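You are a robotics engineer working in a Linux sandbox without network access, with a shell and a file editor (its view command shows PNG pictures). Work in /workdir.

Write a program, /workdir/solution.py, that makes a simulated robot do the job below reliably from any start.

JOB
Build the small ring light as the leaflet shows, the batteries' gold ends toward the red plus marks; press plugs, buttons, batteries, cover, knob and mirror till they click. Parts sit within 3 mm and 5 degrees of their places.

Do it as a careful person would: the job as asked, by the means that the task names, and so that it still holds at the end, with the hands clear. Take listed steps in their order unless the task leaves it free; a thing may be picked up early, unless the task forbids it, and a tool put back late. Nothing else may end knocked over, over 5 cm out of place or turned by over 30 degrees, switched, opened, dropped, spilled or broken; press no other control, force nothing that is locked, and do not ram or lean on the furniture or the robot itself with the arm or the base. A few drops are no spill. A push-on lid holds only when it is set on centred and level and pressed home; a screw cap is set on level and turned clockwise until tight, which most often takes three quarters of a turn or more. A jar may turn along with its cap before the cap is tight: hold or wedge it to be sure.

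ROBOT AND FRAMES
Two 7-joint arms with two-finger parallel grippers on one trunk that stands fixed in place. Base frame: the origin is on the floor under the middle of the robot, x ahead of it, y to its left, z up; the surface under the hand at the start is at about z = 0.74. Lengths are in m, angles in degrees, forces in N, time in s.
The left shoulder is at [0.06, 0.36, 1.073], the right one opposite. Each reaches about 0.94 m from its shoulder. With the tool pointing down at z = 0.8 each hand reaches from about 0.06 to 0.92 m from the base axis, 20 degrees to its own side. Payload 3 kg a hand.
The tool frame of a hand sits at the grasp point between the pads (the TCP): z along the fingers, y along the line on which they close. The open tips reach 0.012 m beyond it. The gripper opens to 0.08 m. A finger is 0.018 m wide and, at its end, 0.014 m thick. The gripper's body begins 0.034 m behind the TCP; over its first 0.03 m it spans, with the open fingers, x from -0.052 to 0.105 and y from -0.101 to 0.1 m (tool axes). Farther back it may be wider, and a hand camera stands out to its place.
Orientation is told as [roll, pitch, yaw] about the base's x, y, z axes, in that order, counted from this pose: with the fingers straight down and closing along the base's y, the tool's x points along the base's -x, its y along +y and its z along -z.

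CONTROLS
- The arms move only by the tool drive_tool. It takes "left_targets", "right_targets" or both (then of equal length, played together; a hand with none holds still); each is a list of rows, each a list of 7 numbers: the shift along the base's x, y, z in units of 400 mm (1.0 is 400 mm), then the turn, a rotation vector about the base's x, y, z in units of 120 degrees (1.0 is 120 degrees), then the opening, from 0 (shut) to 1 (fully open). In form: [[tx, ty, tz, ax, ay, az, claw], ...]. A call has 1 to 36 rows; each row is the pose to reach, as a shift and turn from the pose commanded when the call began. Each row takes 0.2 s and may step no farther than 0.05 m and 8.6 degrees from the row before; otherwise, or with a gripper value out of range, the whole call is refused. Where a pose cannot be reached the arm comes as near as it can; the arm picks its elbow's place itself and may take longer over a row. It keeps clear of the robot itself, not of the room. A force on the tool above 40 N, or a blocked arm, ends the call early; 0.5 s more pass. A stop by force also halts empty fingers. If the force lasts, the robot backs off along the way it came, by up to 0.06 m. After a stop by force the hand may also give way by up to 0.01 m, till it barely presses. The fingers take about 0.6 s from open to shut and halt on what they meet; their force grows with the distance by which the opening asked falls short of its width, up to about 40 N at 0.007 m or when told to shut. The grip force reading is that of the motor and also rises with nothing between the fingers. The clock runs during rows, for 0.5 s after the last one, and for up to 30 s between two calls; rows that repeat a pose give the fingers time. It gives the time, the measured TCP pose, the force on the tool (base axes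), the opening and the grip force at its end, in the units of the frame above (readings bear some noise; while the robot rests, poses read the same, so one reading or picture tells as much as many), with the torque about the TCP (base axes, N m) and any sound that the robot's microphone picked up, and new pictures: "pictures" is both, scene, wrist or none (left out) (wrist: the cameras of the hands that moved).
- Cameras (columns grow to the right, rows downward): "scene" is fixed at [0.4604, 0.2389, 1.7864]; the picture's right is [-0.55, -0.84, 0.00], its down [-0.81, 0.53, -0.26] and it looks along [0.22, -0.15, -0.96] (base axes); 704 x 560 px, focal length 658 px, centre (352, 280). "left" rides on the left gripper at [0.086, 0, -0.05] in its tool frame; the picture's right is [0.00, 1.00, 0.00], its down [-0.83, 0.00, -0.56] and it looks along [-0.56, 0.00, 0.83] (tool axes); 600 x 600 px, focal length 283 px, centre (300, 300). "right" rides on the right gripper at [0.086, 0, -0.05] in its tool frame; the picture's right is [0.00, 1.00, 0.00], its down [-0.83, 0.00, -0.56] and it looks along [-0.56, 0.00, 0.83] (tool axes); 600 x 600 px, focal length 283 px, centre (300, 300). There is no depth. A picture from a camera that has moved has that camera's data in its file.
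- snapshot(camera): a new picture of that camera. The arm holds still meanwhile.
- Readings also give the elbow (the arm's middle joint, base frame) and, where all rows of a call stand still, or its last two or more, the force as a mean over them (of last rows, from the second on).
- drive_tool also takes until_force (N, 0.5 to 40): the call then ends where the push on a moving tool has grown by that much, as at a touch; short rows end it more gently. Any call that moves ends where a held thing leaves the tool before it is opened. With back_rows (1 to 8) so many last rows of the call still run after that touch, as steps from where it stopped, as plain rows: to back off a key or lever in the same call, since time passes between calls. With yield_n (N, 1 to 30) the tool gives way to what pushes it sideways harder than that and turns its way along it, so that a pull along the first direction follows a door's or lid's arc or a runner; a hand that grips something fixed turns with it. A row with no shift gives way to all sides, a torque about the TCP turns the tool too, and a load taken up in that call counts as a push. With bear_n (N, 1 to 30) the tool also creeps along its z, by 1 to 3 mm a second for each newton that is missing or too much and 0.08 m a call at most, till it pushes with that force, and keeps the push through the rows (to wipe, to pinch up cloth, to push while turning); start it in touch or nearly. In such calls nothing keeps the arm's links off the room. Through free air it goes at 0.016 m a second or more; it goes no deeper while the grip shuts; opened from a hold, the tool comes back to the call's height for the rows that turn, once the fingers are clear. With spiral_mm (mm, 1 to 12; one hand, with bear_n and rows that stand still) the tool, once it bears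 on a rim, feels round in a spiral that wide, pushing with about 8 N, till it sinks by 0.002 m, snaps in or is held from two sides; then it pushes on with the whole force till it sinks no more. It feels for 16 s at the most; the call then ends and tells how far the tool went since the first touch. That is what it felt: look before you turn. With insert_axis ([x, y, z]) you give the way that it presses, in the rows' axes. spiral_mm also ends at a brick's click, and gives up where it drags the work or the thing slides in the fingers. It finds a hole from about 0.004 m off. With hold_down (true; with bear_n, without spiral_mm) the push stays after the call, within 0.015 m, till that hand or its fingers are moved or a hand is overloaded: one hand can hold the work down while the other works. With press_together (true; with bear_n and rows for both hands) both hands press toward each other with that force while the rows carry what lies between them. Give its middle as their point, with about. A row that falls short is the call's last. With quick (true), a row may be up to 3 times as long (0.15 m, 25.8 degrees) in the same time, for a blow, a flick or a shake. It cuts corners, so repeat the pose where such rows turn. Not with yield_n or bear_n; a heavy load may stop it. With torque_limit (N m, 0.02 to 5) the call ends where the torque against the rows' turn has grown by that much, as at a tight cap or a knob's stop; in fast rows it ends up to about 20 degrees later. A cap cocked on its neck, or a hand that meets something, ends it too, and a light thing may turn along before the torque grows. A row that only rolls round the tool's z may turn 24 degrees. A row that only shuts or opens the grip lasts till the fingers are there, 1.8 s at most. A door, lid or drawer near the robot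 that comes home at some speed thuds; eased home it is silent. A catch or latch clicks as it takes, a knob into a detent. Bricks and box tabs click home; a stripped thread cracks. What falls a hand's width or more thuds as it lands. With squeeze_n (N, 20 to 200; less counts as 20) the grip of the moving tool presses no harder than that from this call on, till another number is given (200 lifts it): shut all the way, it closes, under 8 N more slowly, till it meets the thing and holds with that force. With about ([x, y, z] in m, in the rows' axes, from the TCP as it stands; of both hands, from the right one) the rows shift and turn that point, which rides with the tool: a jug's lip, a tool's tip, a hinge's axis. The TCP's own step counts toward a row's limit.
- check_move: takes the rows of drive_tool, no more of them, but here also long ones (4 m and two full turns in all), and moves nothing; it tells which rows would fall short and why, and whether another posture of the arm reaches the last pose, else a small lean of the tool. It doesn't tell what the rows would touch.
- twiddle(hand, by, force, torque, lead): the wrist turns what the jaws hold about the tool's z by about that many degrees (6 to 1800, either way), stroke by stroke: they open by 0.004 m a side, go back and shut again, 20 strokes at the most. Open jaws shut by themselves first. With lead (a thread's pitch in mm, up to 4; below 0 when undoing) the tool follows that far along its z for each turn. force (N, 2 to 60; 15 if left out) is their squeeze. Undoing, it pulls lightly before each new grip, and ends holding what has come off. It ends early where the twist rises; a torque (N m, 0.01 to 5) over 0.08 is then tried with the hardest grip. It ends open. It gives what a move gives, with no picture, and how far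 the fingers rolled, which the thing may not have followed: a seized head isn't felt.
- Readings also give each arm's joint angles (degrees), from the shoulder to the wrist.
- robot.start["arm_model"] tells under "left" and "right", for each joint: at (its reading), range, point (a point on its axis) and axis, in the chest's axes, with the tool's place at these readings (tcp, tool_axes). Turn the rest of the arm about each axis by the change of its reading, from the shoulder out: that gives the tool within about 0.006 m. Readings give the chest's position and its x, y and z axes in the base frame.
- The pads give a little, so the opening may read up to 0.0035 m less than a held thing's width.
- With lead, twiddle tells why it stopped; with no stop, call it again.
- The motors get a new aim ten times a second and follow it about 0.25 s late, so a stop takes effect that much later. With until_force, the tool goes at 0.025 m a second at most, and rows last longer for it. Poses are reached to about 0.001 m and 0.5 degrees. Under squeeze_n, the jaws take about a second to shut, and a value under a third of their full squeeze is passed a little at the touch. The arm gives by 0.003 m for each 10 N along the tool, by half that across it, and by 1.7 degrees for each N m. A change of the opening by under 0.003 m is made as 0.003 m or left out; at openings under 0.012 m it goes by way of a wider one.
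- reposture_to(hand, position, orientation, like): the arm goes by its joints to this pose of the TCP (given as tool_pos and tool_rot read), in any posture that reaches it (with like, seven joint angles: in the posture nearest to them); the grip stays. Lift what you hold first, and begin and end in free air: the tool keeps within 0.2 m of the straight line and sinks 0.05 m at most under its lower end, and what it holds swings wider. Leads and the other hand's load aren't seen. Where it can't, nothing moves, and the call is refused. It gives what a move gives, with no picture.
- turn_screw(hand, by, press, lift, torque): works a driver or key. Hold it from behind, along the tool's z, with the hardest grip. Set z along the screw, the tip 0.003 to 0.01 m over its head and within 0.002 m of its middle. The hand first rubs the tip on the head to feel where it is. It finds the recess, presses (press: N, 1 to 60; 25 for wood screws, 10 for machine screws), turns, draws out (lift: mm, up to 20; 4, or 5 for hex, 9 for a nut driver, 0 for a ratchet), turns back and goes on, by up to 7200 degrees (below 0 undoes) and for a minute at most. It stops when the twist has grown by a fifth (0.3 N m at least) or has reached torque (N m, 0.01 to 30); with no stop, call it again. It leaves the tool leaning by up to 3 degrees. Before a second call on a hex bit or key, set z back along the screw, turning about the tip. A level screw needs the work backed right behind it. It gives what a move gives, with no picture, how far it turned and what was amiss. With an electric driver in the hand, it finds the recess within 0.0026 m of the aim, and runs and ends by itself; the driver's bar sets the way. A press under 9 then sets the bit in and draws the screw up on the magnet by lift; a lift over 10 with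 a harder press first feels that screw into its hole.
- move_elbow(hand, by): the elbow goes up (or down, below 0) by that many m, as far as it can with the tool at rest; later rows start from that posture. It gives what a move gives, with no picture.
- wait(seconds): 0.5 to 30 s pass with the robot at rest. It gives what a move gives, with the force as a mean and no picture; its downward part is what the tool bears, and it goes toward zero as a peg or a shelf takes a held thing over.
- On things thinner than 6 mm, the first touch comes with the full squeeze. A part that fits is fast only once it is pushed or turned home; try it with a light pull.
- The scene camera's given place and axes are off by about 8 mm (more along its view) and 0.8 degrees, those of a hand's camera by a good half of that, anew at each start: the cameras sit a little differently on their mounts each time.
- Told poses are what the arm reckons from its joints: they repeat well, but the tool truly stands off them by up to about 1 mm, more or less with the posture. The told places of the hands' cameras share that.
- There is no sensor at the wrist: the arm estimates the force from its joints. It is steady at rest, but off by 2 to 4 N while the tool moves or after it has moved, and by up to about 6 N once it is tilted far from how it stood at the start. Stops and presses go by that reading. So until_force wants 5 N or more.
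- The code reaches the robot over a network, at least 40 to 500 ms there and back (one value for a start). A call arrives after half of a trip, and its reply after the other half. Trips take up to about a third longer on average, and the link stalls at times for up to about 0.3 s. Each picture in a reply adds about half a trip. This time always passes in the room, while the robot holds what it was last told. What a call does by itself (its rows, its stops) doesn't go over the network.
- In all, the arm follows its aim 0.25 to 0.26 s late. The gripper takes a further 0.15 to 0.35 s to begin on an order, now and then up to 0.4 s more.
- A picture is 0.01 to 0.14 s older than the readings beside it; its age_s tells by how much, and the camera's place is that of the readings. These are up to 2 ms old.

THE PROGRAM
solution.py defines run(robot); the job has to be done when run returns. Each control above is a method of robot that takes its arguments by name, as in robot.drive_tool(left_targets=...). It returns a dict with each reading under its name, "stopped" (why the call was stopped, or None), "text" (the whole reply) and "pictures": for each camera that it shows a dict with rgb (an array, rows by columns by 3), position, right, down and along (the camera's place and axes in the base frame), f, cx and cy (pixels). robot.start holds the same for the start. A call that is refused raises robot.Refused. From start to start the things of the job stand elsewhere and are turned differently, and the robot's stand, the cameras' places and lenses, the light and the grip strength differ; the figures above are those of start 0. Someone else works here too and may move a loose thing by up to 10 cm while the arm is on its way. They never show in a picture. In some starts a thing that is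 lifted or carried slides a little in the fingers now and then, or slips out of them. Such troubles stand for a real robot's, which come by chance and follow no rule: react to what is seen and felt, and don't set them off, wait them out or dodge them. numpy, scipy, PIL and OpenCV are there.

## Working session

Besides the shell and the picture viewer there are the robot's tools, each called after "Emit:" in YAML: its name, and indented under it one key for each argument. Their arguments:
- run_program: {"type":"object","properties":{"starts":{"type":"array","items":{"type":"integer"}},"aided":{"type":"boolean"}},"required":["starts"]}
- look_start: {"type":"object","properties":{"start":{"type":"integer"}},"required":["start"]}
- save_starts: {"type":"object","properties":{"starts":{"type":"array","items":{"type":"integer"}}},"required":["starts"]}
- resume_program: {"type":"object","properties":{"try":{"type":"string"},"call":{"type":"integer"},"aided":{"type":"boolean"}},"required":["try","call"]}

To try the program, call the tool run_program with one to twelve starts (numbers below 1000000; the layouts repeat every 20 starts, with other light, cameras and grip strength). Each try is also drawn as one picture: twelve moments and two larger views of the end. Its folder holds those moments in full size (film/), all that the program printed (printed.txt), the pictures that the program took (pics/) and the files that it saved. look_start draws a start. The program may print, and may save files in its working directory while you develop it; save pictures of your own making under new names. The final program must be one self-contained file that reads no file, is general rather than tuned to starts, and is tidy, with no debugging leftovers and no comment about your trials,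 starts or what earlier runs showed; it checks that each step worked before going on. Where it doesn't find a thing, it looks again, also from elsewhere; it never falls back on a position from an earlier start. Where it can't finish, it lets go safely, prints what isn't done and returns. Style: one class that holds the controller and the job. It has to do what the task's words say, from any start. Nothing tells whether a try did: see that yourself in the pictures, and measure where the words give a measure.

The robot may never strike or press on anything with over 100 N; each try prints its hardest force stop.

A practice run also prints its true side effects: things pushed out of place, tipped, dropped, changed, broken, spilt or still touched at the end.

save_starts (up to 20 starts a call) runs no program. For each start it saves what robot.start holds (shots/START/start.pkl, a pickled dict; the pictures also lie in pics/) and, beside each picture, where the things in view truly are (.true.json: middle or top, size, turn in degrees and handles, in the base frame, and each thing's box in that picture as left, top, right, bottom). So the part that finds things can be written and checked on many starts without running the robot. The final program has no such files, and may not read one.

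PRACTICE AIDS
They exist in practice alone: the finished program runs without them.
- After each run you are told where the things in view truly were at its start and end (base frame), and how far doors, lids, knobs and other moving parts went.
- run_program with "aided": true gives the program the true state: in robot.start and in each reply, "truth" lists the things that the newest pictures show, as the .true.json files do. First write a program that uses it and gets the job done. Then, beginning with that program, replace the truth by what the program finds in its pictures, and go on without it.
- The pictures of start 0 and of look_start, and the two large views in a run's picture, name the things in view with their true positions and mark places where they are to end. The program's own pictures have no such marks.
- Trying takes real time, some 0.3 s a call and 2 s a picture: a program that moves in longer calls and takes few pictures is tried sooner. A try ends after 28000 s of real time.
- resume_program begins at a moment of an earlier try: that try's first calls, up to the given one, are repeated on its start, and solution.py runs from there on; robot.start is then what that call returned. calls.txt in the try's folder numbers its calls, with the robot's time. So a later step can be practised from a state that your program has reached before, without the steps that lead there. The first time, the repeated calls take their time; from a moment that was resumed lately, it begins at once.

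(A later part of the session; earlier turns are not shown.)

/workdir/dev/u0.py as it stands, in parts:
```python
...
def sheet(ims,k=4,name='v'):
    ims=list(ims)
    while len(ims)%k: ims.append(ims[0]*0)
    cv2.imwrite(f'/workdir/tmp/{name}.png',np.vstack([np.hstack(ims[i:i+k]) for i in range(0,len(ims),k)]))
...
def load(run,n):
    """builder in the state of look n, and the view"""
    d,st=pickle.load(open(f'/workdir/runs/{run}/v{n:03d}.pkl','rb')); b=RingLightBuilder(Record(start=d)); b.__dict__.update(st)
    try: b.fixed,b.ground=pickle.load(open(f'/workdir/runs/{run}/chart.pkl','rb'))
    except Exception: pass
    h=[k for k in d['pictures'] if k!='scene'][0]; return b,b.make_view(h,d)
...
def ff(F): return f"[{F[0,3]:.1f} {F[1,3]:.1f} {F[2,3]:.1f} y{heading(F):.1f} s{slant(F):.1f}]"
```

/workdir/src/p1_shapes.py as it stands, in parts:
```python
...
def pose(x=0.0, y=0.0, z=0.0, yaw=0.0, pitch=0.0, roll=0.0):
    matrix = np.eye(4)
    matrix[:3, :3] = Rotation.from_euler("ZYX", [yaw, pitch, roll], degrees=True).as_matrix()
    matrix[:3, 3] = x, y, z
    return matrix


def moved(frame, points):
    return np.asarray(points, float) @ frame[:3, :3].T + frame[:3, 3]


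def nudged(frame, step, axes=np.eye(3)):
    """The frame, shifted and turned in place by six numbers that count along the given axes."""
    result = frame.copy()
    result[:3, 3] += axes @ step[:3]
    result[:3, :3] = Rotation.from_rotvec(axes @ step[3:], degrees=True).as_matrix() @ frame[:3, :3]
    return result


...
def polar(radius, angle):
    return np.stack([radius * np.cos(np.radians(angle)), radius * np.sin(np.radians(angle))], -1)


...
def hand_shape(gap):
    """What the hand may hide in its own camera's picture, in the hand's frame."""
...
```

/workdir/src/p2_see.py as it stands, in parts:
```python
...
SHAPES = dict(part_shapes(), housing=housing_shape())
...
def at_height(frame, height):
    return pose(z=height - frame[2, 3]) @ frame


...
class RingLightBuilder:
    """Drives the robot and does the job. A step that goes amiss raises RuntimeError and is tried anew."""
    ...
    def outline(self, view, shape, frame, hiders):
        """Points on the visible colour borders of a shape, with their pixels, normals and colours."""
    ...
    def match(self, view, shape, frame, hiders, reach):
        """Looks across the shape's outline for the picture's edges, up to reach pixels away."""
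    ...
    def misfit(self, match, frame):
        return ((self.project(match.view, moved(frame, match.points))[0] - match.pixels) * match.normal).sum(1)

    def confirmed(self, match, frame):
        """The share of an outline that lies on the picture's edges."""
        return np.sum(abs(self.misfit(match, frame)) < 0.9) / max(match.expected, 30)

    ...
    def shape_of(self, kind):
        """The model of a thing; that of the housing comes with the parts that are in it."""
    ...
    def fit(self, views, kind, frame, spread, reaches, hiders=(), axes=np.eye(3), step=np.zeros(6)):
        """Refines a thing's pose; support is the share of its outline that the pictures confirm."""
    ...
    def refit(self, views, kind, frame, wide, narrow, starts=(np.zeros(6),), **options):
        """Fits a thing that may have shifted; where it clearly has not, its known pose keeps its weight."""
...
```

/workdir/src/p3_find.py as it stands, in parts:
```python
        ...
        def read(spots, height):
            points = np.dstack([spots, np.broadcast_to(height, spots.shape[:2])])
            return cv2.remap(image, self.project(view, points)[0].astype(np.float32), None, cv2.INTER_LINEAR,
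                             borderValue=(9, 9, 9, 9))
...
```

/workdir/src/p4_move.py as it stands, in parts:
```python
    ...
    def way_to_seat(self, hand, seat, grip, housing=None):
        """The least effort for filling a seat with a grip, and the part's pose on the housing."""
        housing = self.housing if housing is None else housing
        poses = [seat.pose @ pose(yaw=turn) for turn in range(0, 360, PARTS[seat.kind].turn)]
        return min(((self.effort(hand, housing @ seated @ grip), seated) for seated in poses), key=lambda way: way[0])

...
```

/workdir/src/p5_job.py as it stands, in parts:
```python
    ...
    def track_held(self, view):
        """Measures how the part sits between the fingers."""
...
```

View /workdir/runs/036_start278/film.png

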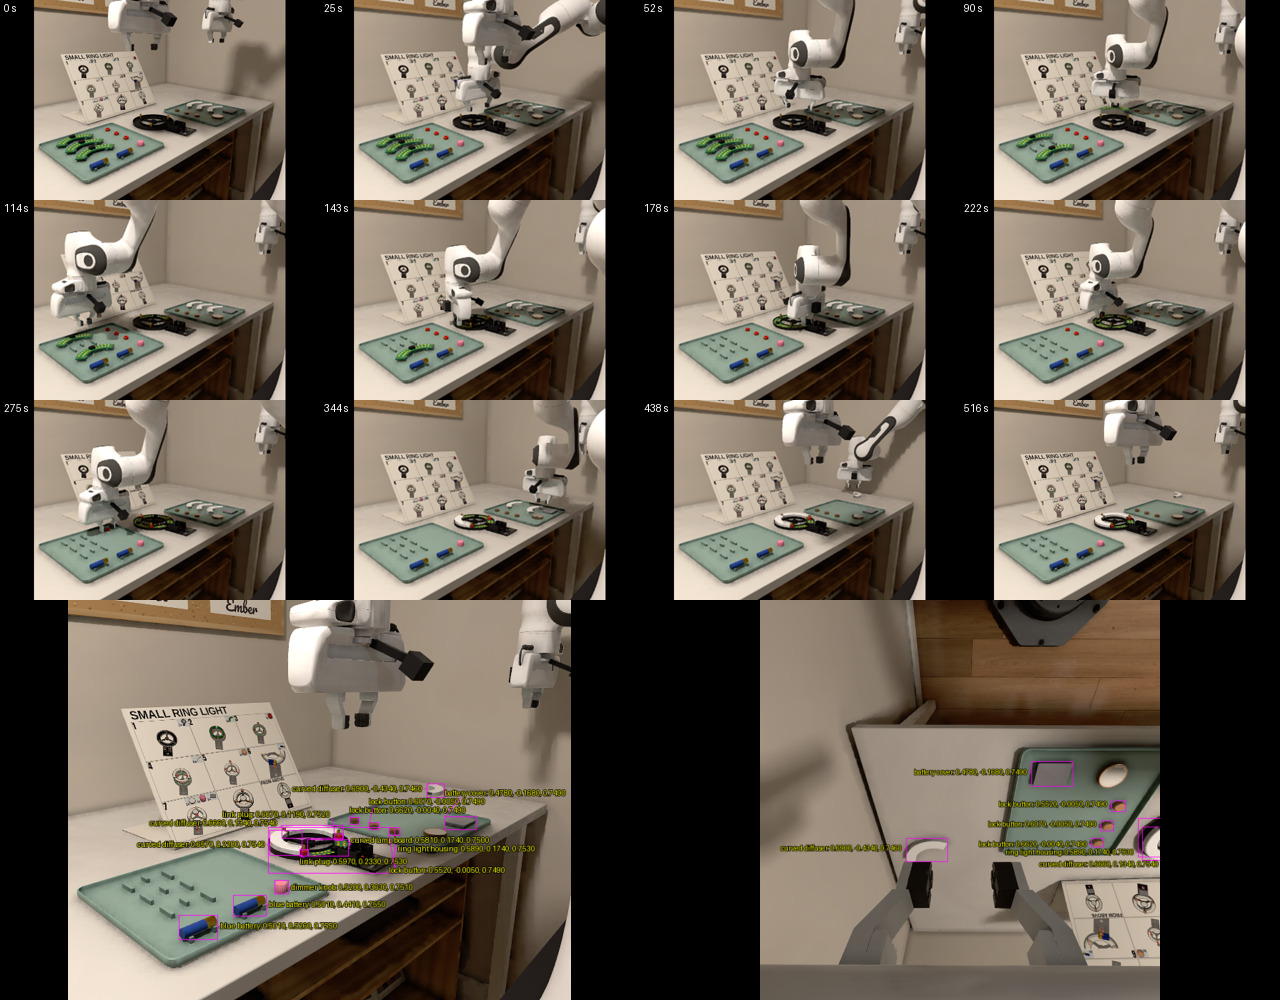

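```bash
cd /workdir; grep -n "mount" runs/036_start1020/log.txt; awk '/PLAN button/{c++} c>=2 && c<=6' runs/036_start1020/log.txt | grep -v "^    -> False\|park" | cut -c1-250 | awk '/lower/{n++; if(n>11 && n%7!=0) next} {print}' | head -80
```

```text
14:  mount right [783.2 163.3 740.0 y-6.2 s0.0] [785.2 162.0 740.1 y-5.9 s0.0] 0.87
23:  mount left [784.2 162.8 740.0 y-5.8 s0.0] [784.2 162.6 739.5 y-5.8 s0.0] 0.85
PLAN button left cost 0.9 at [657.0 -81.6 758.7 y-30.0 s0.0] makeshift False cpu 0.2
  look v056 left [671.9 -43.0 802.4 y-29.6 s0.3] t=564.7 from pick q=[23.1, 53.7, 13.7, 78.0, -14.5, 50.2, 11.2]
  look v057 left [657.1 -81.8 802.5 y-30.0 s0.2] t=567.1 from pick q=[26.6, 55.8, 13.8, 74.2, -14.6, 51.9, 13.7]
    refit button in track_part [655.6 -81.2 743.4 y-0.0 s0.0] step [-1.37  0.36  0.05  0.   -0.   -0.  ] sup 0.93
    grasp off [ 0.48 -0.01  0.79] gap 20.5 F [-1.6  0.2 -1.3] grip 37.3
  look v058 left [689.8 178.9 802.2 y-17.3 s0.2] t=578.5 from place q=[7.0, 40.6, 9.7, 101.9, -10.3, 38.5, 5.2]
    refit button in track_held [688.4 179.4 786.6 y-17.3 s0.3] step [-1.51  0.05 -0.32 -0.    0.09  0.  ] sup 0.98
    refit housing in track_housing [702.4 114.6 739.4 y-17.1 s0.0] step [-0.74  0.67 -0.32  0.   -0.    0.29] sup 0.85
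    lower [689.1 178.5 776.0 y-17.1 s0.1] 10.8(0.6,-0.3)F-1 8.1(-0.2,-0.5)F-2 5.0(-0.3,0.0)F-3 4.7(-0.5,-0.1)F-1 4.6(-0.5,-0.1)F4 4.8(-0.2,-0.2)F-2
    lower [690.1 179.0 776.0 y-17.1 s0.1] 9.5(0.0,-0.3)F-2 7.3(0.2,0.5)F-1 6.3(0.1,0.5)F2 6.3(0.1,0.4)F5 6.1(-0.2,0.4)F5 5.9(-0.3,0.3)F-2
    lower [689.1 179.6 776.0 y-17.1 s0.1] 10.9(0.3,-0.1)F-1 9.3(-0.9,0.7)F-1 6.3(0.1,0.6)F-2 5.3(0.1,-0.5)F-1 4.9(-0.2,-0.5)F2 2.2(-0.4,-0.6)F2 2.1(-0.4,-0.4)F4 2.1(-0.4,-0.4)F5 1.1(-0.9,-0.5)F7/-3,-1*snap 1.1(-0.9,-0.4)F10/-6,-1 1.1(-0.8,-0.5)F0
    -> True 1.1 gap 20.5
PLAN button left cost 2.5 at [711.7 -79.1 758.7 y-30.0 s0.0] makeshift False cpu 0.1
  look v059 left [726.0 -39.5 802.1 y-29.9 s0.3] t=611.4 from pick q=[24.0, 63.7, 11.9, 58.8, -12.6, 58.4, 6.1]
  look v060 left [711.5 -78.7 801.7 y-29.9 s0.3] t=613.6 from pick q=[27.6, 66.6, 11.9, 53.4, -12.5, 60.9, 8.7]
    refit button in track_part [710.7 -78.2 743.2 y-0.0 s0.0] step [-0.99  0.91 -0.14 -0.   -0.   -0.  ] sup 0.89
    grasp off [-0.01  0.51  0.67] gap 20.9 F [-0.2  1.3 -0.5] grip 36.7
  look v061 left [765.1 95.5 801.9 y-17.4 s0.3] t=623.2 from place q=[12.9, 57.5, 11.0, 70.4, -11.3, 53.0, 8.4]
    refit button in track_held [764.9 95.6 786.5 y-17.4 s0.3] step [-0.3   0.03 -0.12  0.    0.08  0.  ] sup 0.97
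    refit housing in track_housing [703.5 111.6 740.3 y-17.8 s0.0] step [ 1.13 -3.    0.57  0.    0.   -0.66] sup 0.63
    lower [766.6 91.4 776.7 y-17.8 s0.1] 10.4(-0.5,0.0)F-1 7.9(0.3,0.0)F-1 5.2(0.3,0.4)F0 5.2(0.4,0.4)F3 5.2(0.4,0.4)F4 5.2(0.4,0.3)F8/-1,2 5.3(-0.4,-0.2)F-1
    lower [767.6 91.9 776.7 y-17.8 s0.1] 10.2(0.0,0.6)F-1 8.2(0.0,-0.2)F-1 5.1(0.2,-0.4)F-0 5.1(0.3,-0.4)F2 5.1(0.3,-0.4)F5 5.1(0.5,-0.5)F7/-0,1 5.2(0.2,0.5)F0
    lower [766.6 92.5 776.7 y-17.8 s0.1] 9.8(0.4,-0.4)F0 8.8(0.2,-0.6)F1 5.2(0.3,0.7)F0 5.0(0.2,0.6)F2 4.8(0.2,0.6)F5 4.7(0.1,0.6)F8/-5,3 4.6(-1.1,0.1)F1
    lower [765.7 91.9 776.7 y-17.8 s0.1] 9.6(-0.5,-0.3)F-0 8.3(0.3,0.1)F-0 5.0(0.5,0.1)F-0 5.0(0.4,0.1)F2 4.7(0.3,0.4)F4 4.6(0.3,0.5)F7/-3,1 4.4(-0.6,0.9)F-1
    lower [765.7 90.8 776.7 y-17.8 s0.1] 9.5(0.1,0.5)F-0 7.8(0.2,-0.3)F-0 5.3(0.2,-0.0)F0 5.3(0.4,-0.1)F4 5.3(0.7,-0.2)F5 5.3(0.7,-0.2)F8/-1,-1 5.0(-0.7,0.7)F0
    lower [766.6 90.3 776.7 y-17.8 s0.1] 10.1(0.3,0.0)F-2 9.1(0.5,-0.1)F-2 6.2(-0.3,0.0)F-2 5.1(-0.1,-0.2)F1 5.1(-0.1,-0.2)F3 5.1(0.3,-0.4)F6/-2,-1 5.1(0.1,-0.3)F-0
    lower [767.6 90.8 776.7 y-17.8 s0.1] 10.3(-0.1,0.4)F-0 8.3(-0.1,-0.5)F-1 5.3(0.0,-0.5)F-0 5.0(0.3,0.3)F2 5.0(0.5,0.2)F5 5.0(0.4,0.3)F0
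TROUBLE the button does not go into its seat advance>place
  look v062 left [766.7 91.0 802.0 y-17.9 s0.2] t=682.1 from place q=[13.8, 58.3, 10.5, 68.7, -11.1, 54.0, 8.2]
    refit button in track_held [766.5 91.1 786.5 y-17.9 s0.3] step [ 0.11  0.01 -0.08  0.01  0.11  0.  ] sup 0.98
    refit housing in track_housing [703.8 110.9 740.0 y-18.0 s0.0] step [ 0.31 -0.72  0.21  0.    0.   -0.18] sup 0.54
    lower [766.7 90.5 776.4 y-18.0 s0.2] 10.3(0.1,-0.7)F-0 8.1(0.3,0.7)F-0 5.4(0.4,-0.4)F1 5.4(-0.6,0.0)F3 5.4(-0.4,0.0)F5 5.4(-0.1,-0.1)F6/-2,1 5.4(-0.5,0.5)F0
    lower [764.9 90.5 776.4 y-18.0 s0.2] 11.0(-0.2,-0.2)F-1 8.4(0.2,0.1)F-2 5.5(0.4,0.2)F-2 5.4(0.5,0.1)F1 5.4(0.3,0.1)F4 5.4(0.2,0.1)F6 5.5(-0.9,0.2)F-0
TROUBLE the button does not go into its seat advance>place
  look v063 left [767.0 89.7 802.8 y-17.8 s0.3] t=739.2 from place q=[14.2, 58.4, 10.0, 68.4, -10.7, 54.4, 8.1]
    refit button in track_held [766.9 89.9 787.3 y-17.8 s0.5] step [ 0.07  0.02 -0.05  0.    0.09  0.  ] sup 0.98
    refit housing in track_housing [704.2 110.6 739.9 y-18.0 s0.0] step [ 0.34 -0.26  0.12  0.    0.    0.01] sup 0.55
    lower [764.8 89.0 776.3 y-18.0 s0.3] 10.8(0.7,0.4)F1 8.5(-0.3,-0.6)F-0 5.7(-0.3,0.5)F0 5.6(0.6,-0.5)F0 5.6(0.6,-0.4)F4 5.6(0.8,-0.4)F6/-2,1 5.4(-0.1,-0.3)F0
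TROUBLE the button does not go into its seat advance>place
SPOT [600.0 50.0 739.8 y-30.0 s0.0] hand [600.0 49.9 755.3 y-30.0 s0.3] cpu 1.2
  look v064 left [600.3 49.6 802.9 y-30.1 s0.3] t=799.3 from set_down q=[15.5, 36.9, 14.5, 109.8, -14.9, 35.1, 9.5]
    refit button in track_held [600.2 49.6 787.3 y-30.1 s0.4] step [ 0.03 -0.02 -0.03 -0.    0.07 -0.  ] sup 1.00
PLAN button left cost 0.0 at [600.0 50.0 755.1 y-30.0 s0.0] makeshift False cpu 0.1
  look v065 left [614.5 89.1 801.3 y-30.3 s0.2] t=812.5 from pick q=[12.1, 36.2, 13.9, 111.2, -14.5, 34.3, 5.3]
  look v066 left [599.5 49.7 801.8 y-30.1 s0.2] t=814.9 from pick q=[16.0, 36.8, 14.1, 109.9, -14.8, 35.0, 9.4]
    refit button in track_part [600.3 50.2 739.5 y-30.0 s0.0] step [ 0.17  0.28 -0.29  0.   -0.    0.  ] sup 0.97
    grasp off [-0.19  0.34  0.02] gap 20.9 F [-1.5 -0.8 -1.5] grip 36.8
  look v067 left [766.4 90.2 801.4 y-18.1 s0.3] t=824.6 from place q=[14.3, 58.1, 9.8, 69.1, -10.5, 53.5, 7.7]
    refit button in track_held [766.9 90.1 786.2 y-18.1 s0.4] step [ 0.43  0.03  0.12  0.   -0.08 -0.  ] sup 0.98
    refit housing in track_housing [704.2 110.8 740.0 y-18.0 s0.0] step [ 0.06  0.2   0.22  0.   -0.   -0.06] sup 0.54
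    lower [766.6 91.6 776.1 y-18.0 s0.1] 9.8(-0.3,0.4)F-0 8.7(-0.4,-0.8)F0 5.3(-0.3,0.3)F1 5.1(-0.3,0.2)F3 5.2(0.1,0.3)F6/-3,0 5.1(0.7,0.2)F8/-4,-0 5.2(0.6,0.4)F2
TROUBLE the button does not go into its seat advance>place
  look v068 left [767.1 89.8 802.1 y-18.1 s0.3] t=881.4 from place q=[14.5, 58.4, 9.5, 68.4, -10.0, 54.2, 7.4]
    refit button in track_held [767.5 89.7 786.9 y-18.1 s0.2] step [ 0.03  0.03  0.01  0.   -0.01 -0.  ] sup 0.98
    refit housing in track_housing [704.6 110.7 740.1 y-18.0 s0.0] step [ 0.36 -0.15  0.3   0.   -0.   -0.03] sup 0.55
    lower [766.0 91.9 776.1 y-18.0 s0.1] 9.9(-0.0,0.4)F-0 8.7(-0.0,0.3)F0 5.9(-0.3,0.3)F-0 5.3(1.1,-0.8)F2 5.2(0.4,-0.4)F5 5.2(0.6,-0.4)F7/-3,0 5.7(0.4,0.2)F-2
TROUBLE the button does not go into its seat advance>place
  look v069 left [767.2 90.5 801.7 y-18.2 s0.4] t=942.5 from place q=[13.3, 58.3, 11.2, 69.0, -11.7, 53.6, 8.0]
    refit button in track_held [767.7 90.4 786.5 y-18.2 s0.4] step [ 0.02  0.01 -0.01  0.    0.03  0.  ] sup 0.98
    refit housing in track_housing [704.3 110.6 740.0 y-18.1 s0.0] step [-0.31 -0.14  0.27  0.   -0.   -0.02] sup 0.53
    lower [764.4 91.4 776.1 y-18.1 s0.1] 8.6(0.7,0.2)F-2 6.4(-0.0,-1.0)F-1 5.1(-0.3,0.7)F-1 4.5(0.4,0.8)F2 4.5(0.4,0.8)F4 4.5(0.4,0.7)F6/-2,4 4.9(-0.1,0.3)F-0
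TROUBLE the button does not go into its seat advance>place
SPOT [600.0 50.0 739.8 y-30.0 s0.0] hand [599.6 50.2 754.9 y-30.0 s0.1] cpu 1.5
  look v070 left [599.7 50.0 801.8 y-29.9 s0.4] t=1004.1 from set_down q=[16.2, 36.9, 13.9, 109.7, -14.6, 35.4, 9.6]
    refit button in track_held [600.2 49.8 786.6 y-29.9 s0.4] step [ 0.06 -0.01 -0.04  0.    0.08  0.  ] sup 1.00
PLAN button left cost 0.0 at [600.0 50.0 755.1 y-30.0 s0.0] makeshift False cpu 0.1
  look v071 left [614.4 88.6 801.7 y-30.0 s0.3] t=1019.0 from pick q=[12.7, 36.1, 13.4, 111.2, -14.1, 34.2, 5.4]
  look v072 left [599.8 50.0 801.8 y-30.0 s0.2] t=1021.2 from pick q=[16.4, 36.8, 13.6, 110.0, -14.4, 34.9, 9.3]
    refit button in track_part [600.0 50.8 739.7 y-30.0 s0.0] step [-0.45  0.71 -0.02  0.    0.    0.  ] sup 0.99
    grasp off [-0.16 -0.44  0.16] gap 20.9 F [-2.8  0.5 -0.6] grip 37.5
  look v073 left [766.3 90.0 801.2 y-18.1 s0.5] t=1030.7 from place q=[13.4, 58.1, 11.0, 69.4, -11.6, 53.2, 8.2]
    refit button in track_held [766.0 90.1 785.8 y-18.1 s0.4] step [-0.43 -0.   -0.12 -0.01  0.05  0.  ] sup 0.98
    refit housing in track_housing [704.4 110.1 739.9 y-18.5 s0.0] step [ 0.1  -0.47  0.16  0.   -0.   -0.46] sup 0.54
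    lower [768.3 89.5 776.2 y-18.5 s0.1] 10.8(0.1,-0.1)F-2 8.9(0.1,-0.2)F-2 5.8(-0.0,-0.1)F-2 5.7(0.2,-0.1)F0 5.7(0.3,-0.1)F4 5.6(0.2,0.7)F-2
TROUBLE the button does not go into its seat advance>place
  look v074 left [767.5 89.4 802.2 y-18.6 s0.3] t=1088.8 from place q=[13.7, 58.4, 10.7, 68.6, -11.1, 53.8, 7.5]
    refit button in track_held [767.3 89.5 786.7 y-18.6 s0.2] step [ 0.19  0.03 -0.09  0.    0.14  0.  ] sup 0.97
    refit housing in track_housing [704.5 110.2 740.0 y-18.5 s0.0] step [0.12 0.1  0.26 0.   0.   0.05] sup 0.56
    lower [768.2 90.8 776.4 y-18.5 s0.2] 9.8(-0.3,-0.3)F-3 8.9(-0.3,0.8)F-3 5.5(-0.1,-0.4)F-1 5.4(0.0,-0.4)F1 5.4(0.0,-0.4)F5 5.2(-0.4,1.0)F-1
    -> True -0.0 gap 20.9
```

```bash
cd /workdir/dev; cat > t5.py <<'E'
exec(open('u0.py').read())
ims=[]
def full(b,v,F):
    hid=[(SHAPES[b.held.seat.kind], v.tool @ np.linalg.inv(b.held.grip)),(hand_shape(v.gap),v.tool)]
    m=b.match(v,b.shape_of('housing'),F,hid,1.5); q=b.outline(v,b.shape_of('housing'),F,hid)[1]
    k=1.2; im=cv2.resize((255*(v.rgb[...,::-1]/255.).clip(0,1)**.6).astype('B'),None,fx=k,fy=k,interpolation=cv2.INTER_CUBIC)
    for u in (q+.5)*k-.5: cv2.circle(im,(int(u[0]*16),int(u[1]*16)),12,(255,0,255),-1,16,4)
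    for u in (m.pixels[abs(b.misfit(m,F))<.9]+.5)*k-.5: cv2.circle(im,(int(u[0]*16),int(u[1]*16)),14,(0,255,0),-1,16,4)
    print(ff(F),b.confirmed(m,F),m.expected); return im[::-1,::-1][120:]
b,v=load('036_start1020',62); ims.append(full(b,v,b.housing))
hid=[(SHAPES[b.held.seat.kind], v.tool @ np.linalg.inv(b.held.grip))]
r=b.fit([v],'housing',pose(700,111.9,740,-19),(1.5,1.5,.7,0,0,1),(5,3,2,1.5),hid); ims.append(full(b,v,r.pose))
sheet(ims,2)
E
python3 t5.py
```

```text
[703.5 111.6 740.3 y-17.8 s0.0] 0.19732441471571907 299
[701.2 111.8 740.2 y-18.1 s0.0] 0.24923076923076923 325
```

View /workdir/tmp/v.png

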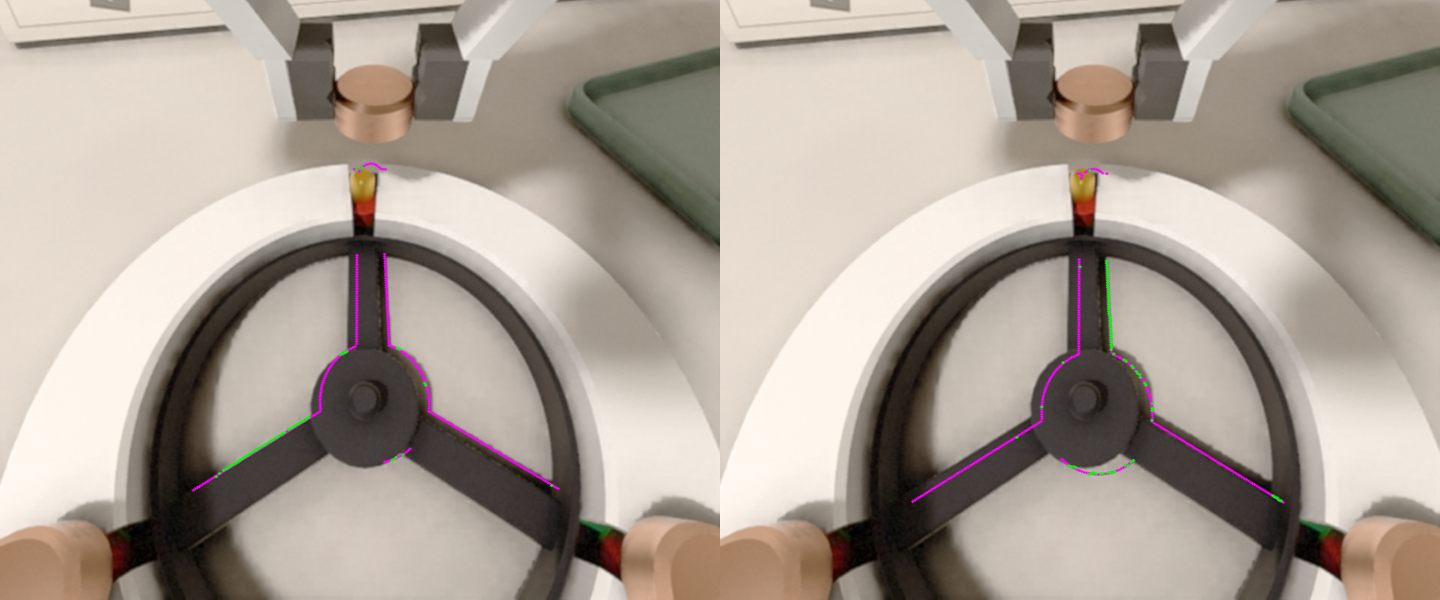

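```bash
cd /workdir/dev; cat > t6.py <<'E'
import glob,re,numpy as np,collections,pickle
R=[]
for f in sorted(glob.glob('/workdir/runs/0[123]*_start*/log.txt')):
    run=f.split('/')[3]
    if run[:3]<'016': continue
    L=open(f).readlines(); kind=None
    for i,l in enumerate(L):
        if l.startswith('PLAN'): kind=l.split()[1]
        if l.startswith('  look'): n=int(l.split()[1][1:]); src=l.split('from ')[1].split()[0]
        if 'refit housing in track_housing' in l and src=='place':
            sup=float(l.split('sup')[1]); k=0; ok=False
            for m in L[i+1:]:
                if m.startswith('    lower'): k+=1
                elif m.startswith('    ->'): pass
                else: ok=not m.startswith('TROUBLE'); break
            R.append((run,n,kind,sup,k,ok))
pickle.dump(R,open('/workdir/tmp/places.pkl','wb'))
for kind in 'board plug diffuser button battery mirror knob cover'.split():
    A=np.array([r[3:] for r in R if r[2]==kind and r[4]>0],float); out=[]
    for lo,hi in ((0,.6),(.6,.7),(.7,.8),(.8,.87),(.87,1.1)):
        m=(A[:,0]>=lo)&(A[:,0]<hi); out.append(f'{lo}: {m.sum():3d} multi {np.sum(A[m,1]>1+(kind=="battery")):2d} fail {np.sum(A[m,2]==0):2d}')
    print(f'{kind:9s}',' | '.join(out))
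print([r for r in R if r[3]<.7 and '1020' not in r[0]])
E
python3 t6.py
```

```text
board     0:   0 multi  0 fail  0 | 0.6:   6 multi  6 fail  6 | 0.7:  83 multi 16 fail 16 | 0.8: 185 multi  1 fail  0 | 0.87:  57 multi  6 fail  0
plug      0:   0 multi  0 fail  0 | 0.6:   0 multi  0 fail  0 | 0.7:   6 multi  0 fail  0 | 0.8: 133 multi  2 fail  0 | 0.87: 159 multi  0 fail  0
diffuser  0:   0 multi  0 fail  0 | 0.6:   0 multi  0 fail  0 | 0.7:  14 multi  0 fail  0 | 0.8: 106 multi  2 fail  2 | 0.87: 174 multi  5 fail  2
button    0:  11 multi  8 fail  6 | 0.6:   9 multi  2 fail  1 | 0.7:  25 multi  1 fail  0 | 0.8:  79 multi  4 fail  0 | 0.87: 157 multi  6 fail  0
battery   0:   0 multi  0 fail  0 | 0.6:   0 multi  0 fail  0 | 0.7:   0 multi  0 fail  0 | 0.8:   0 multi  0 fail  0 | 0.87: 173 multi  2 fail  0
mirror    0:   0 multi  0 fail  0 | 0.6:   0 multi  0 fail  0 | 0.7:   9 multi  0 fail  0 | 0.8:  37 multi  3 fail  3 | 0.87:  42 multi  0 fail  0
knob      0:   0 multi  0 fail  0 | 0.6:   2 multi  2 fail  1 | 0.7:   0 multi  0 fail  0 | 0.8:  13 multi  1 fail  0 | 0.87:  70 multi 10 fail  0
cover     0:   0 multi  0 fail  0 | 0.6:   4 multi  0 fail  0 | 0.7:  26 multi  1 fail  0 | 0.8:   7 multi  0 fail  0 | 0.87:  45 multi  0 fail  0
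[('016_start60', 61, 'button', 0.68, 1, True), ('017_start69', 68, 'button', 0.6, 2, True), ('017_start70', 73, 'cover', 0.68, 1, True), ('018_start92', 37, 'board', 0.69, 7, False), ('018_start95', 20, 'board', 0.65, 7, False), ('018_start95', 24, 'board', 0.62, 7, False), ('018_start95', 25, 'board', 0.6, 7, False), ('018_start95', 29, 'board', 0.62, 7, False), ('018_start95', 30, 'board', 0.63, 7, False), ('019_start101', 68, 'knob', 0.62, 7, False), ('019_start101', 69, 'knob', 0.65, 4, True), ('023_start85', 53, 'button', 0.59, 1, True), ('023_start95', 56, 'button', 0.64, 1, True), ('024_start204', 88, 'cover', 0.69, 1, True), ('024_start206', 61, 'button', 0.66, 1, True), ('024_start209', 71, 'button', 0.53, 4, True), ('024_start210', 71, 'cover', 0.65, 1, True), ('025_start220', 73, 'button', 0.66, 1, True), ('025_start224', 108, 'cover', 0.64, 1, True), ('027_start260', 66, 'button', 0.66, 1, True), ('027_start263', 58, 'button', 0.63, 1, True), ('027_start265', 58, 'button', 0.58, 1, True), ('027_start266', 67, 'button', 0.62, 1, True), ('036_start1026', 61, 'button', 0.53, 1, True)]
```

```bash
cd /workdir/dev; cat > t7.py <<'E'
exec(open('u0.py').read())
import re,multiprocessing as mp
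R=pickle.load(open('/workdir/tmp/places.pkl','rb'))
def variant(k):
    def shape_of(self,kind):
        shape=list(SHAPES[kind])
        for seat in self.seats:
            if kind=='housing' and seat.filled:
                exact=seat.kind in ("button","mirror","knob")+(("diffuser",) if k>=2 else ())
                for colour,piece in SHAPES[seat.kind]:
                    piece=moved(seat.pose,piece)
                    if k>=1 and seat.kind=='diffuser' and colour=='shade':
                        low,high=piece.copy(),piece.copy(); low[:,2]=np.minimum(low[:,2],11); high[:,2]=np.maximum(high[:,2],11)
                        shape+=[('shade',low),('shade',high)]
                    else: shape.append((colour if exact else None,piece))
        return shape
    return shape_of
def truth_of(run,n):
    L=open(f'/workdir/runs/{run}/log.txt').readlines(); i=[j for j,l in enumerate(L) if l.startswith(f'  look v{n:03d}')][0]
    low=[l for l in L[i+1:i+20] if l.startswith('    lower') and 'snap' in l]
    if not low: return None
    l=low[0]; g=np.array(re.findall(r'-?[\d.]+',l.split(']')[0])[:2],float); m=re.search(r'\((-?[\d.]+),(-?[\d.]+)\)F[^ ]*snap',l)
    return g+[float(m[1]),float(m[2])]
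def job(r):
    run,n=r[:2]; T=truth_of(run,n)
    if T is None: return None
    b,v=load(run,n)
    if b.held is None: return None
    b.track_held(v); hid=[(SHAPES[b.held.seat.kind], v.tool @ np.linalg.inv(b.held.grip))]; out=[]; rs=np.random.RandomState(n)
    offs=[np.zeros(6)]+[np.r_[polar(2.5,rs.rand()*360),0,0,0,rs.randn()*.7] for _ in range(2)]
    for k in range(3):
        RingLightBuilder.shape_of=variant(k); t=time.time()
        for o in offs:
            s=b.refit([v],'housing',nudged(at_height(b.housing,b.table),o),(8,8,1,0,0,4),(1.5,1.5,.7,0,0,1),hiders=hid)
            seated=b.way_to_seat(b.held.hand,b.held.seat,b.held.grip,s.pose)[1]
            out.append((*((s.pose@seated@b.held.grip)[:2,3]-T),s.support,time.time()-t)); t=time.time()
    return r,np.array(out).reshape(3,3,4)
J=[r for r in R if r[2] in('button','knob','mirror','cover') and r[5] and r[4]>0 and r[0][:3]>='023']
J=[r for r in J if r[3]<.8]+[r for r in J if r[3]>=.8][::7]
print(len(J))
with mp.Pool(4) as P: O=[o for o in P.map(job,J,1) if o]
pickle.dump(O,open('/workdir/tmp/o7.pkl','wb'))
for kind in ('button','knob','mirror','cover'):
  for low in (1,0):
    A=np.array([o[1] for o in O if o[0][2]==kind and (o[0][3]<.8)==low])
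    if not len(A): continue
    for k in range(3):
        e=np.linalg.norm(A[:,k,:,:2],axis=2); sc=np.linalg.norm(A[:,k,1:,:2]-A[:,k,:1,:2],axis=2)
        print(kind,low,len(A),k,'err',np.percentile(e,[50,90,100]),'scatter',np.percentile(sc,[50,90,100]),'sup',np.percentile(A[:,k,:,2],[0,10,50]),'t %.1f'%A[:,k,:,3].mean())
E
export OMP_NUM_THREADS=1 OPENBLAS_NUM_THREADS=1 MALLOC_MMAP_THRESHOLD_=1000000000 MALLOC_TRIM_THRESHOLD_=2000000000; nproc; time timeout 570 python3 t7.py
```

```text
1
88
button 1 27 0 err [0.53 2.72 4.48] scatter [0.07 2.67 4.66] sup [0.36 0.53 0.7 ] t 1.7
button 1 27 1 err [0.75 2.54 4.65] scatter [1.15 2.96 4.6 ] sup [0.32 0.41 0.52] t 2.4
button 1 27 2 err [0.6  1.5  2.77] scatter [0.03 0.66 2.19] sup [0.32 0.51 0.61] t 2.8
button 0 19 0 err [0.25 0.49 2.69] scatter [0.03 0.16 2.65] sup [0.45 0.83 0.86] t 0.8
button 0 19 1 err [0.29 1.18 2.73] scatter [0.05 1.07 3.42] sup [0.36 0.55 0.66] t 2.0
button 0 19 2 err [0.32 0.77 1.4 ] scatter [0.03 0.2  1.73] sup [0.48 0.61 0.7 ] t 2.3
knob 0 6 0 err [0.45 2.56 4.84] scatter [0.19 3.43 4.55] sup [0.57 0.61 0.91] t 1.0
knob 0 6 1 err [0.45 2.6  4.77] scatter [0.24 3.59 4.46] sup [0.58 0.61 0.86] t 1.8
knob 0 6 2 err [0.45 2.01 4.78] scatter [0.15 4.06 4.74] sup [0.57 0.72 0.84] t 2.3
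mirror 1 8 0 err [0.36 1.35 3.56] scatter [0.02 2.19 3.54] sup [0.36 0.52 0.78] t 1.6
mirror 1 8 1 err [0.3  0.52 3.  ] scatter [0.02 0.94 3.  ] sup [0.4  0.52 0.66] t 2.3
mirror 1 8 2 err [0.23 0.36 0.41] scatter [0.02 0.08 0.13] sup [0.49 0.57 0.65] t 2.6
mirror 0 5 0 err [0.25 0.32 0.33] scatter [0.01 0.04 0.05] sup [0.6  0.84 0.86] t 0.8
mirror 0 5 1 err [0.25 0.33 0.33] scatter [0.01 0.03 0.06] sup [0.56 0.72 0.76] t 2.1
mirror 0 5 2 err [0.24 0.33 0.33] scatter [0.01 0.08 0.11] sup [0.6  0.61 0.76] t 2.5
cover 1 19 0 err [0.23 0.58 3.08] scatter [0.01 0.08 3.13] sup [0.35 0.65 0.74] t 1.9
cover 1 19 1 err [0.36 2.62 3.39] scatter [0.02 3.17 3.61] sup [0.24 0.3  0.68] t 2.8
cover 1 19 2 err [0.46 0.78 2.92] scatter [0.05 0.21 2.91] sup [0.43 0.45 0.54] t 3.1
cover 0 4 0 err [0.44 0.63 3.85] scatter [0.02 1.08 3.55] sup [0.31 0.86 0.87] t 0.8
cover 0 4 1 err [0.46 0.65 4.59] scatter [0.03 1.34 4.31] sup [0.28 0.74 0.81] t 1.6
cover 0 4 2 err [0.45 0.63 4.49] scatter [0.01 1.29 4.2 ] sup [0.5  0.8  0.84] t 1.4
real	7m4.664s
user	13m45.308s
sys	0m1.335s
```

```bash
cd /workdir/dev; python3 - <<'E'
import pickle,numpy as np
O=pickle.load(open('/workdir/tmp/o7.pkl','rb'))
A=np.array([o[1][0] for o in O]).reshape(-1,4); e=np.linalg.norm(A[:,:2],axis=1)
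for lo,hi in ((0,.5),(.5,.6),(.6,.65),(.65,.7),(.7,.75),(.75,.8),(.8,1)):
    m=(A[:,2]>=lo)&(A[:,2]<hi); print(lo,m.sum(),np.percentile(e[m],[50,90,100]).round(2))
E
cd ..; awk '/PLAN diffuser/{c++} c==1' runs/036_start1044/log.txt | grep -v "^    -> False\|park" | cut -c1-220 | head -24; grep -n "take_white" -A7 src/p3_find.py | head -12
```

```text
0 9 [3.08 3.62 3.85]
0.5 22 [1.95 3.56 4.84]
0.6 15 [0.43 2.95 3.65]
0.65 20 [0.26 0.47 0.76]
0.7 38 [0.24 0.67 0.86]
0.75 61 [0.4  0.64 1.31]
0.8 99 [0.27 0.54 0.98]
PLAN diffuser right cost 2.3 at [644.7 -241.6 761.9 y95.1 s0.0] makeshift False cpu 0.1
  look v036 right [591.6 -245.6 801.9 y95.0 s0.5] t=329.9 from pick q=[6.4, 26.6, 5.2, 127.9, -6.2, 25.5, -78.2]
  look v037 right [644.6 -241.4 801.9 y95.0 s0.4] t=332.1 from pick q=[6.0, 32.7, 5.4, 116.3, -6.2, 31.3, -79.1]
    refit diffuser in track_part [644.8 -241.5 743.8 y5.5 s0.0] step [-0.84  0.11  0.39 -0.    0.    0.4 ] sup 0.93
    grasp off [-0.07 -0.13  0.04] gap 24.6 F [ 0.5 -0.8 -0.3] grip 33.6
  look v038 right [565.6 52.0 802.0 y-38.4 s0.3] t=343.8 from place q=[54.8, 41.2, -16.7, 102.4, 18.0, 38.8, 66.4]
    refit diffuser in track_held [564.7 51.4 780.8 y-127.4 s0.5] step [-0.3  -0.18 -2.67  0.05 -0.45  0.94] sup 0.77
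    refit housing in track_housing [606.7 103.9 740.8 y171.9 s0.0] step [ 0.51  0.76  0.81 -0.   -0.    0.17] sup 0.89
    lower [567.1 52.4 769.1 y-39.0 s0.5] 24.3(0.3,0.5)F1 21.7(-0.0,-0.5)F0 18.4(0.2,-0.3)F1 15.4(-0.0,-0.1)F0 13.2(0.2,-0.2)F0 9.3(-0.0,-0.0)F-0 6.4(0.2,-0.0)F0 3.1(-0.4,0.4)F1 2.5(-0.3,0.4)F1 2.5(-0.3,0.4)F5 2.5(-0.2,0.
    lower [568.1 53.0 769.1 y-39.0 s0.5] 7.8(0.0,-0.5)F-1 4.9(0.1,-0.3)F0 3.8(0.0,-0.4)F0 2.8(-0.2,0.2)F2 2.6(-0.1,0.1)F5 2.6(-0.2,0.1)F7/-2,-2 2.7(-0.1,0.2)F3
    lower [567.1 53.5 769.1 y-39.0 s0.5] 6.7(-0.7,0.1)F-1 6.4(0.8,-0.6)F-1 3.1(0.3,-0.0)F-0 2.6(0.5,-0.0)F2 2.6(0.2,0.1)F5 2.3(-0.0,-0.1)F8/-2,-1 2.5(-0.1,-0.0)F0
    lower [566.2 53.0 769.1 y-39.0 s0.5] 7.8(0.4,-0.7)F-0 5.3(-0.1,0.3)F0 2.7(0.2,0.5)F2 2.6(0.3,0.5)F4 2.5(0.2,0.5)F5 2.4(0.2,0.5)F10/-2,-2 2.5(-0.5,0.0)F0
    lower [566.2 51.9 769.1 y-39.0 s0.5] 7.3(0.2,0.0)F-2 5.4(-0.4,0.6)F-1 2.8(0.5,-0.4)F0 2.5(0.5,0.1)F4 2.3(0.4,0.0)F6/-3,-1 2.6(0.5,0.0)F1
    lower [567.1 51.3 769.1 y-39.0 s0.5] 7.1(-0.0,0.5)F-1 5.7(0.3,0.1)F2 2.4(-0.1,0.1)F2 2.4(-0.0,0.2)F4 2.3(0.2,0.4)F8/-1,-1 2.4(-0.6,0.2)F2
    lower [568.1 51.9 769.1 y-39.0 s0.5] 7.4(0.5,-0.6)F-0 5.3(-0.4,0.5)F0 2.8(-0.5,0.8)F1 2.5(-0.4,0.5)F5 2.4(-0.4,0.5)F7/-3,-1 2.6(-0.3,0.5)F2
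TROUBLE the diffuser does not go into its seat advance>place
  look v039 right [567.0 52.8 802.5 y-38.8 s0.5] t=401.5 from place q=[54.1, 41.4, -16.1, 101.6, 17.3, 39.9, 67.1]
    refit diffuser in track_held [566.1 51.8 779.7 y-128.8 s1.0] step [ 0.44 -0.13 -1.66 -0.38 -0.63 -0.93] sup 0.82
    refit housing in track_housing [607.9 103.2 740.9 y172.2 s0.0] step [ 1.2  -0.69  0.88  0.   -0.    0.21] sup 0.87
    lower [568.3 51.7 770.8 y-37.9 s1.1] 24.5(-0.5,0.1)F-0 21.1(0.1,0.5)F0 18.0(0.3,0.5)F-0 15.3(0.1,0.5)F0 12.7(0.2,0.2)F1 9.9(-0.1,-0.1)F0 5.9(-0.3,-0.0)F0 3.5(-0.4,-0.1)F0 2.0(0.4,0.1)F-0 1.2(0.5,0.1)F2 1.1(0.4,0.1)F4
  look v040 right [567.8 51.3 801.9 y-37.8 s1.5] t=418.9 from lies_in q=[52.7, 41.0, -14.8, 102.3, 18.1, 38.5, 65.0]
    fit housing [607.9 103.1 741.0 y172.1 s0.0] step [-0.02 -0.03  0.09  0.   -0.   -0.07] sup 0.88
    fit diffuser [567.7 51.1 748.2 y-127.2 s0.3] step [0.33 0.01 0.16 0.07 0.33 0.67] sup 0.85
4:    def take_white(self, view):
5-        """Takes the colour of the table top, the brightest of the wide plain surfaces, as white."""
6-        rgb = view.rgb[::4, ::4].reshape(-1, 3) + 1
7-        tint = np.log(rgb[:, [0, 2]] / rgb[:, [1]])
8-        cast = np.median(tint[rgb[:, 1] >= np.percentile(rgb[:, 1], 70)], 0)
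9-        plain = rgb[(abs(tint - cast) < 0.1).all(1)]
10-        self.white[view.hand] = np.median(plain[plain[:, 1] >= np.median(plain[:, 1])], 0)
11-
```

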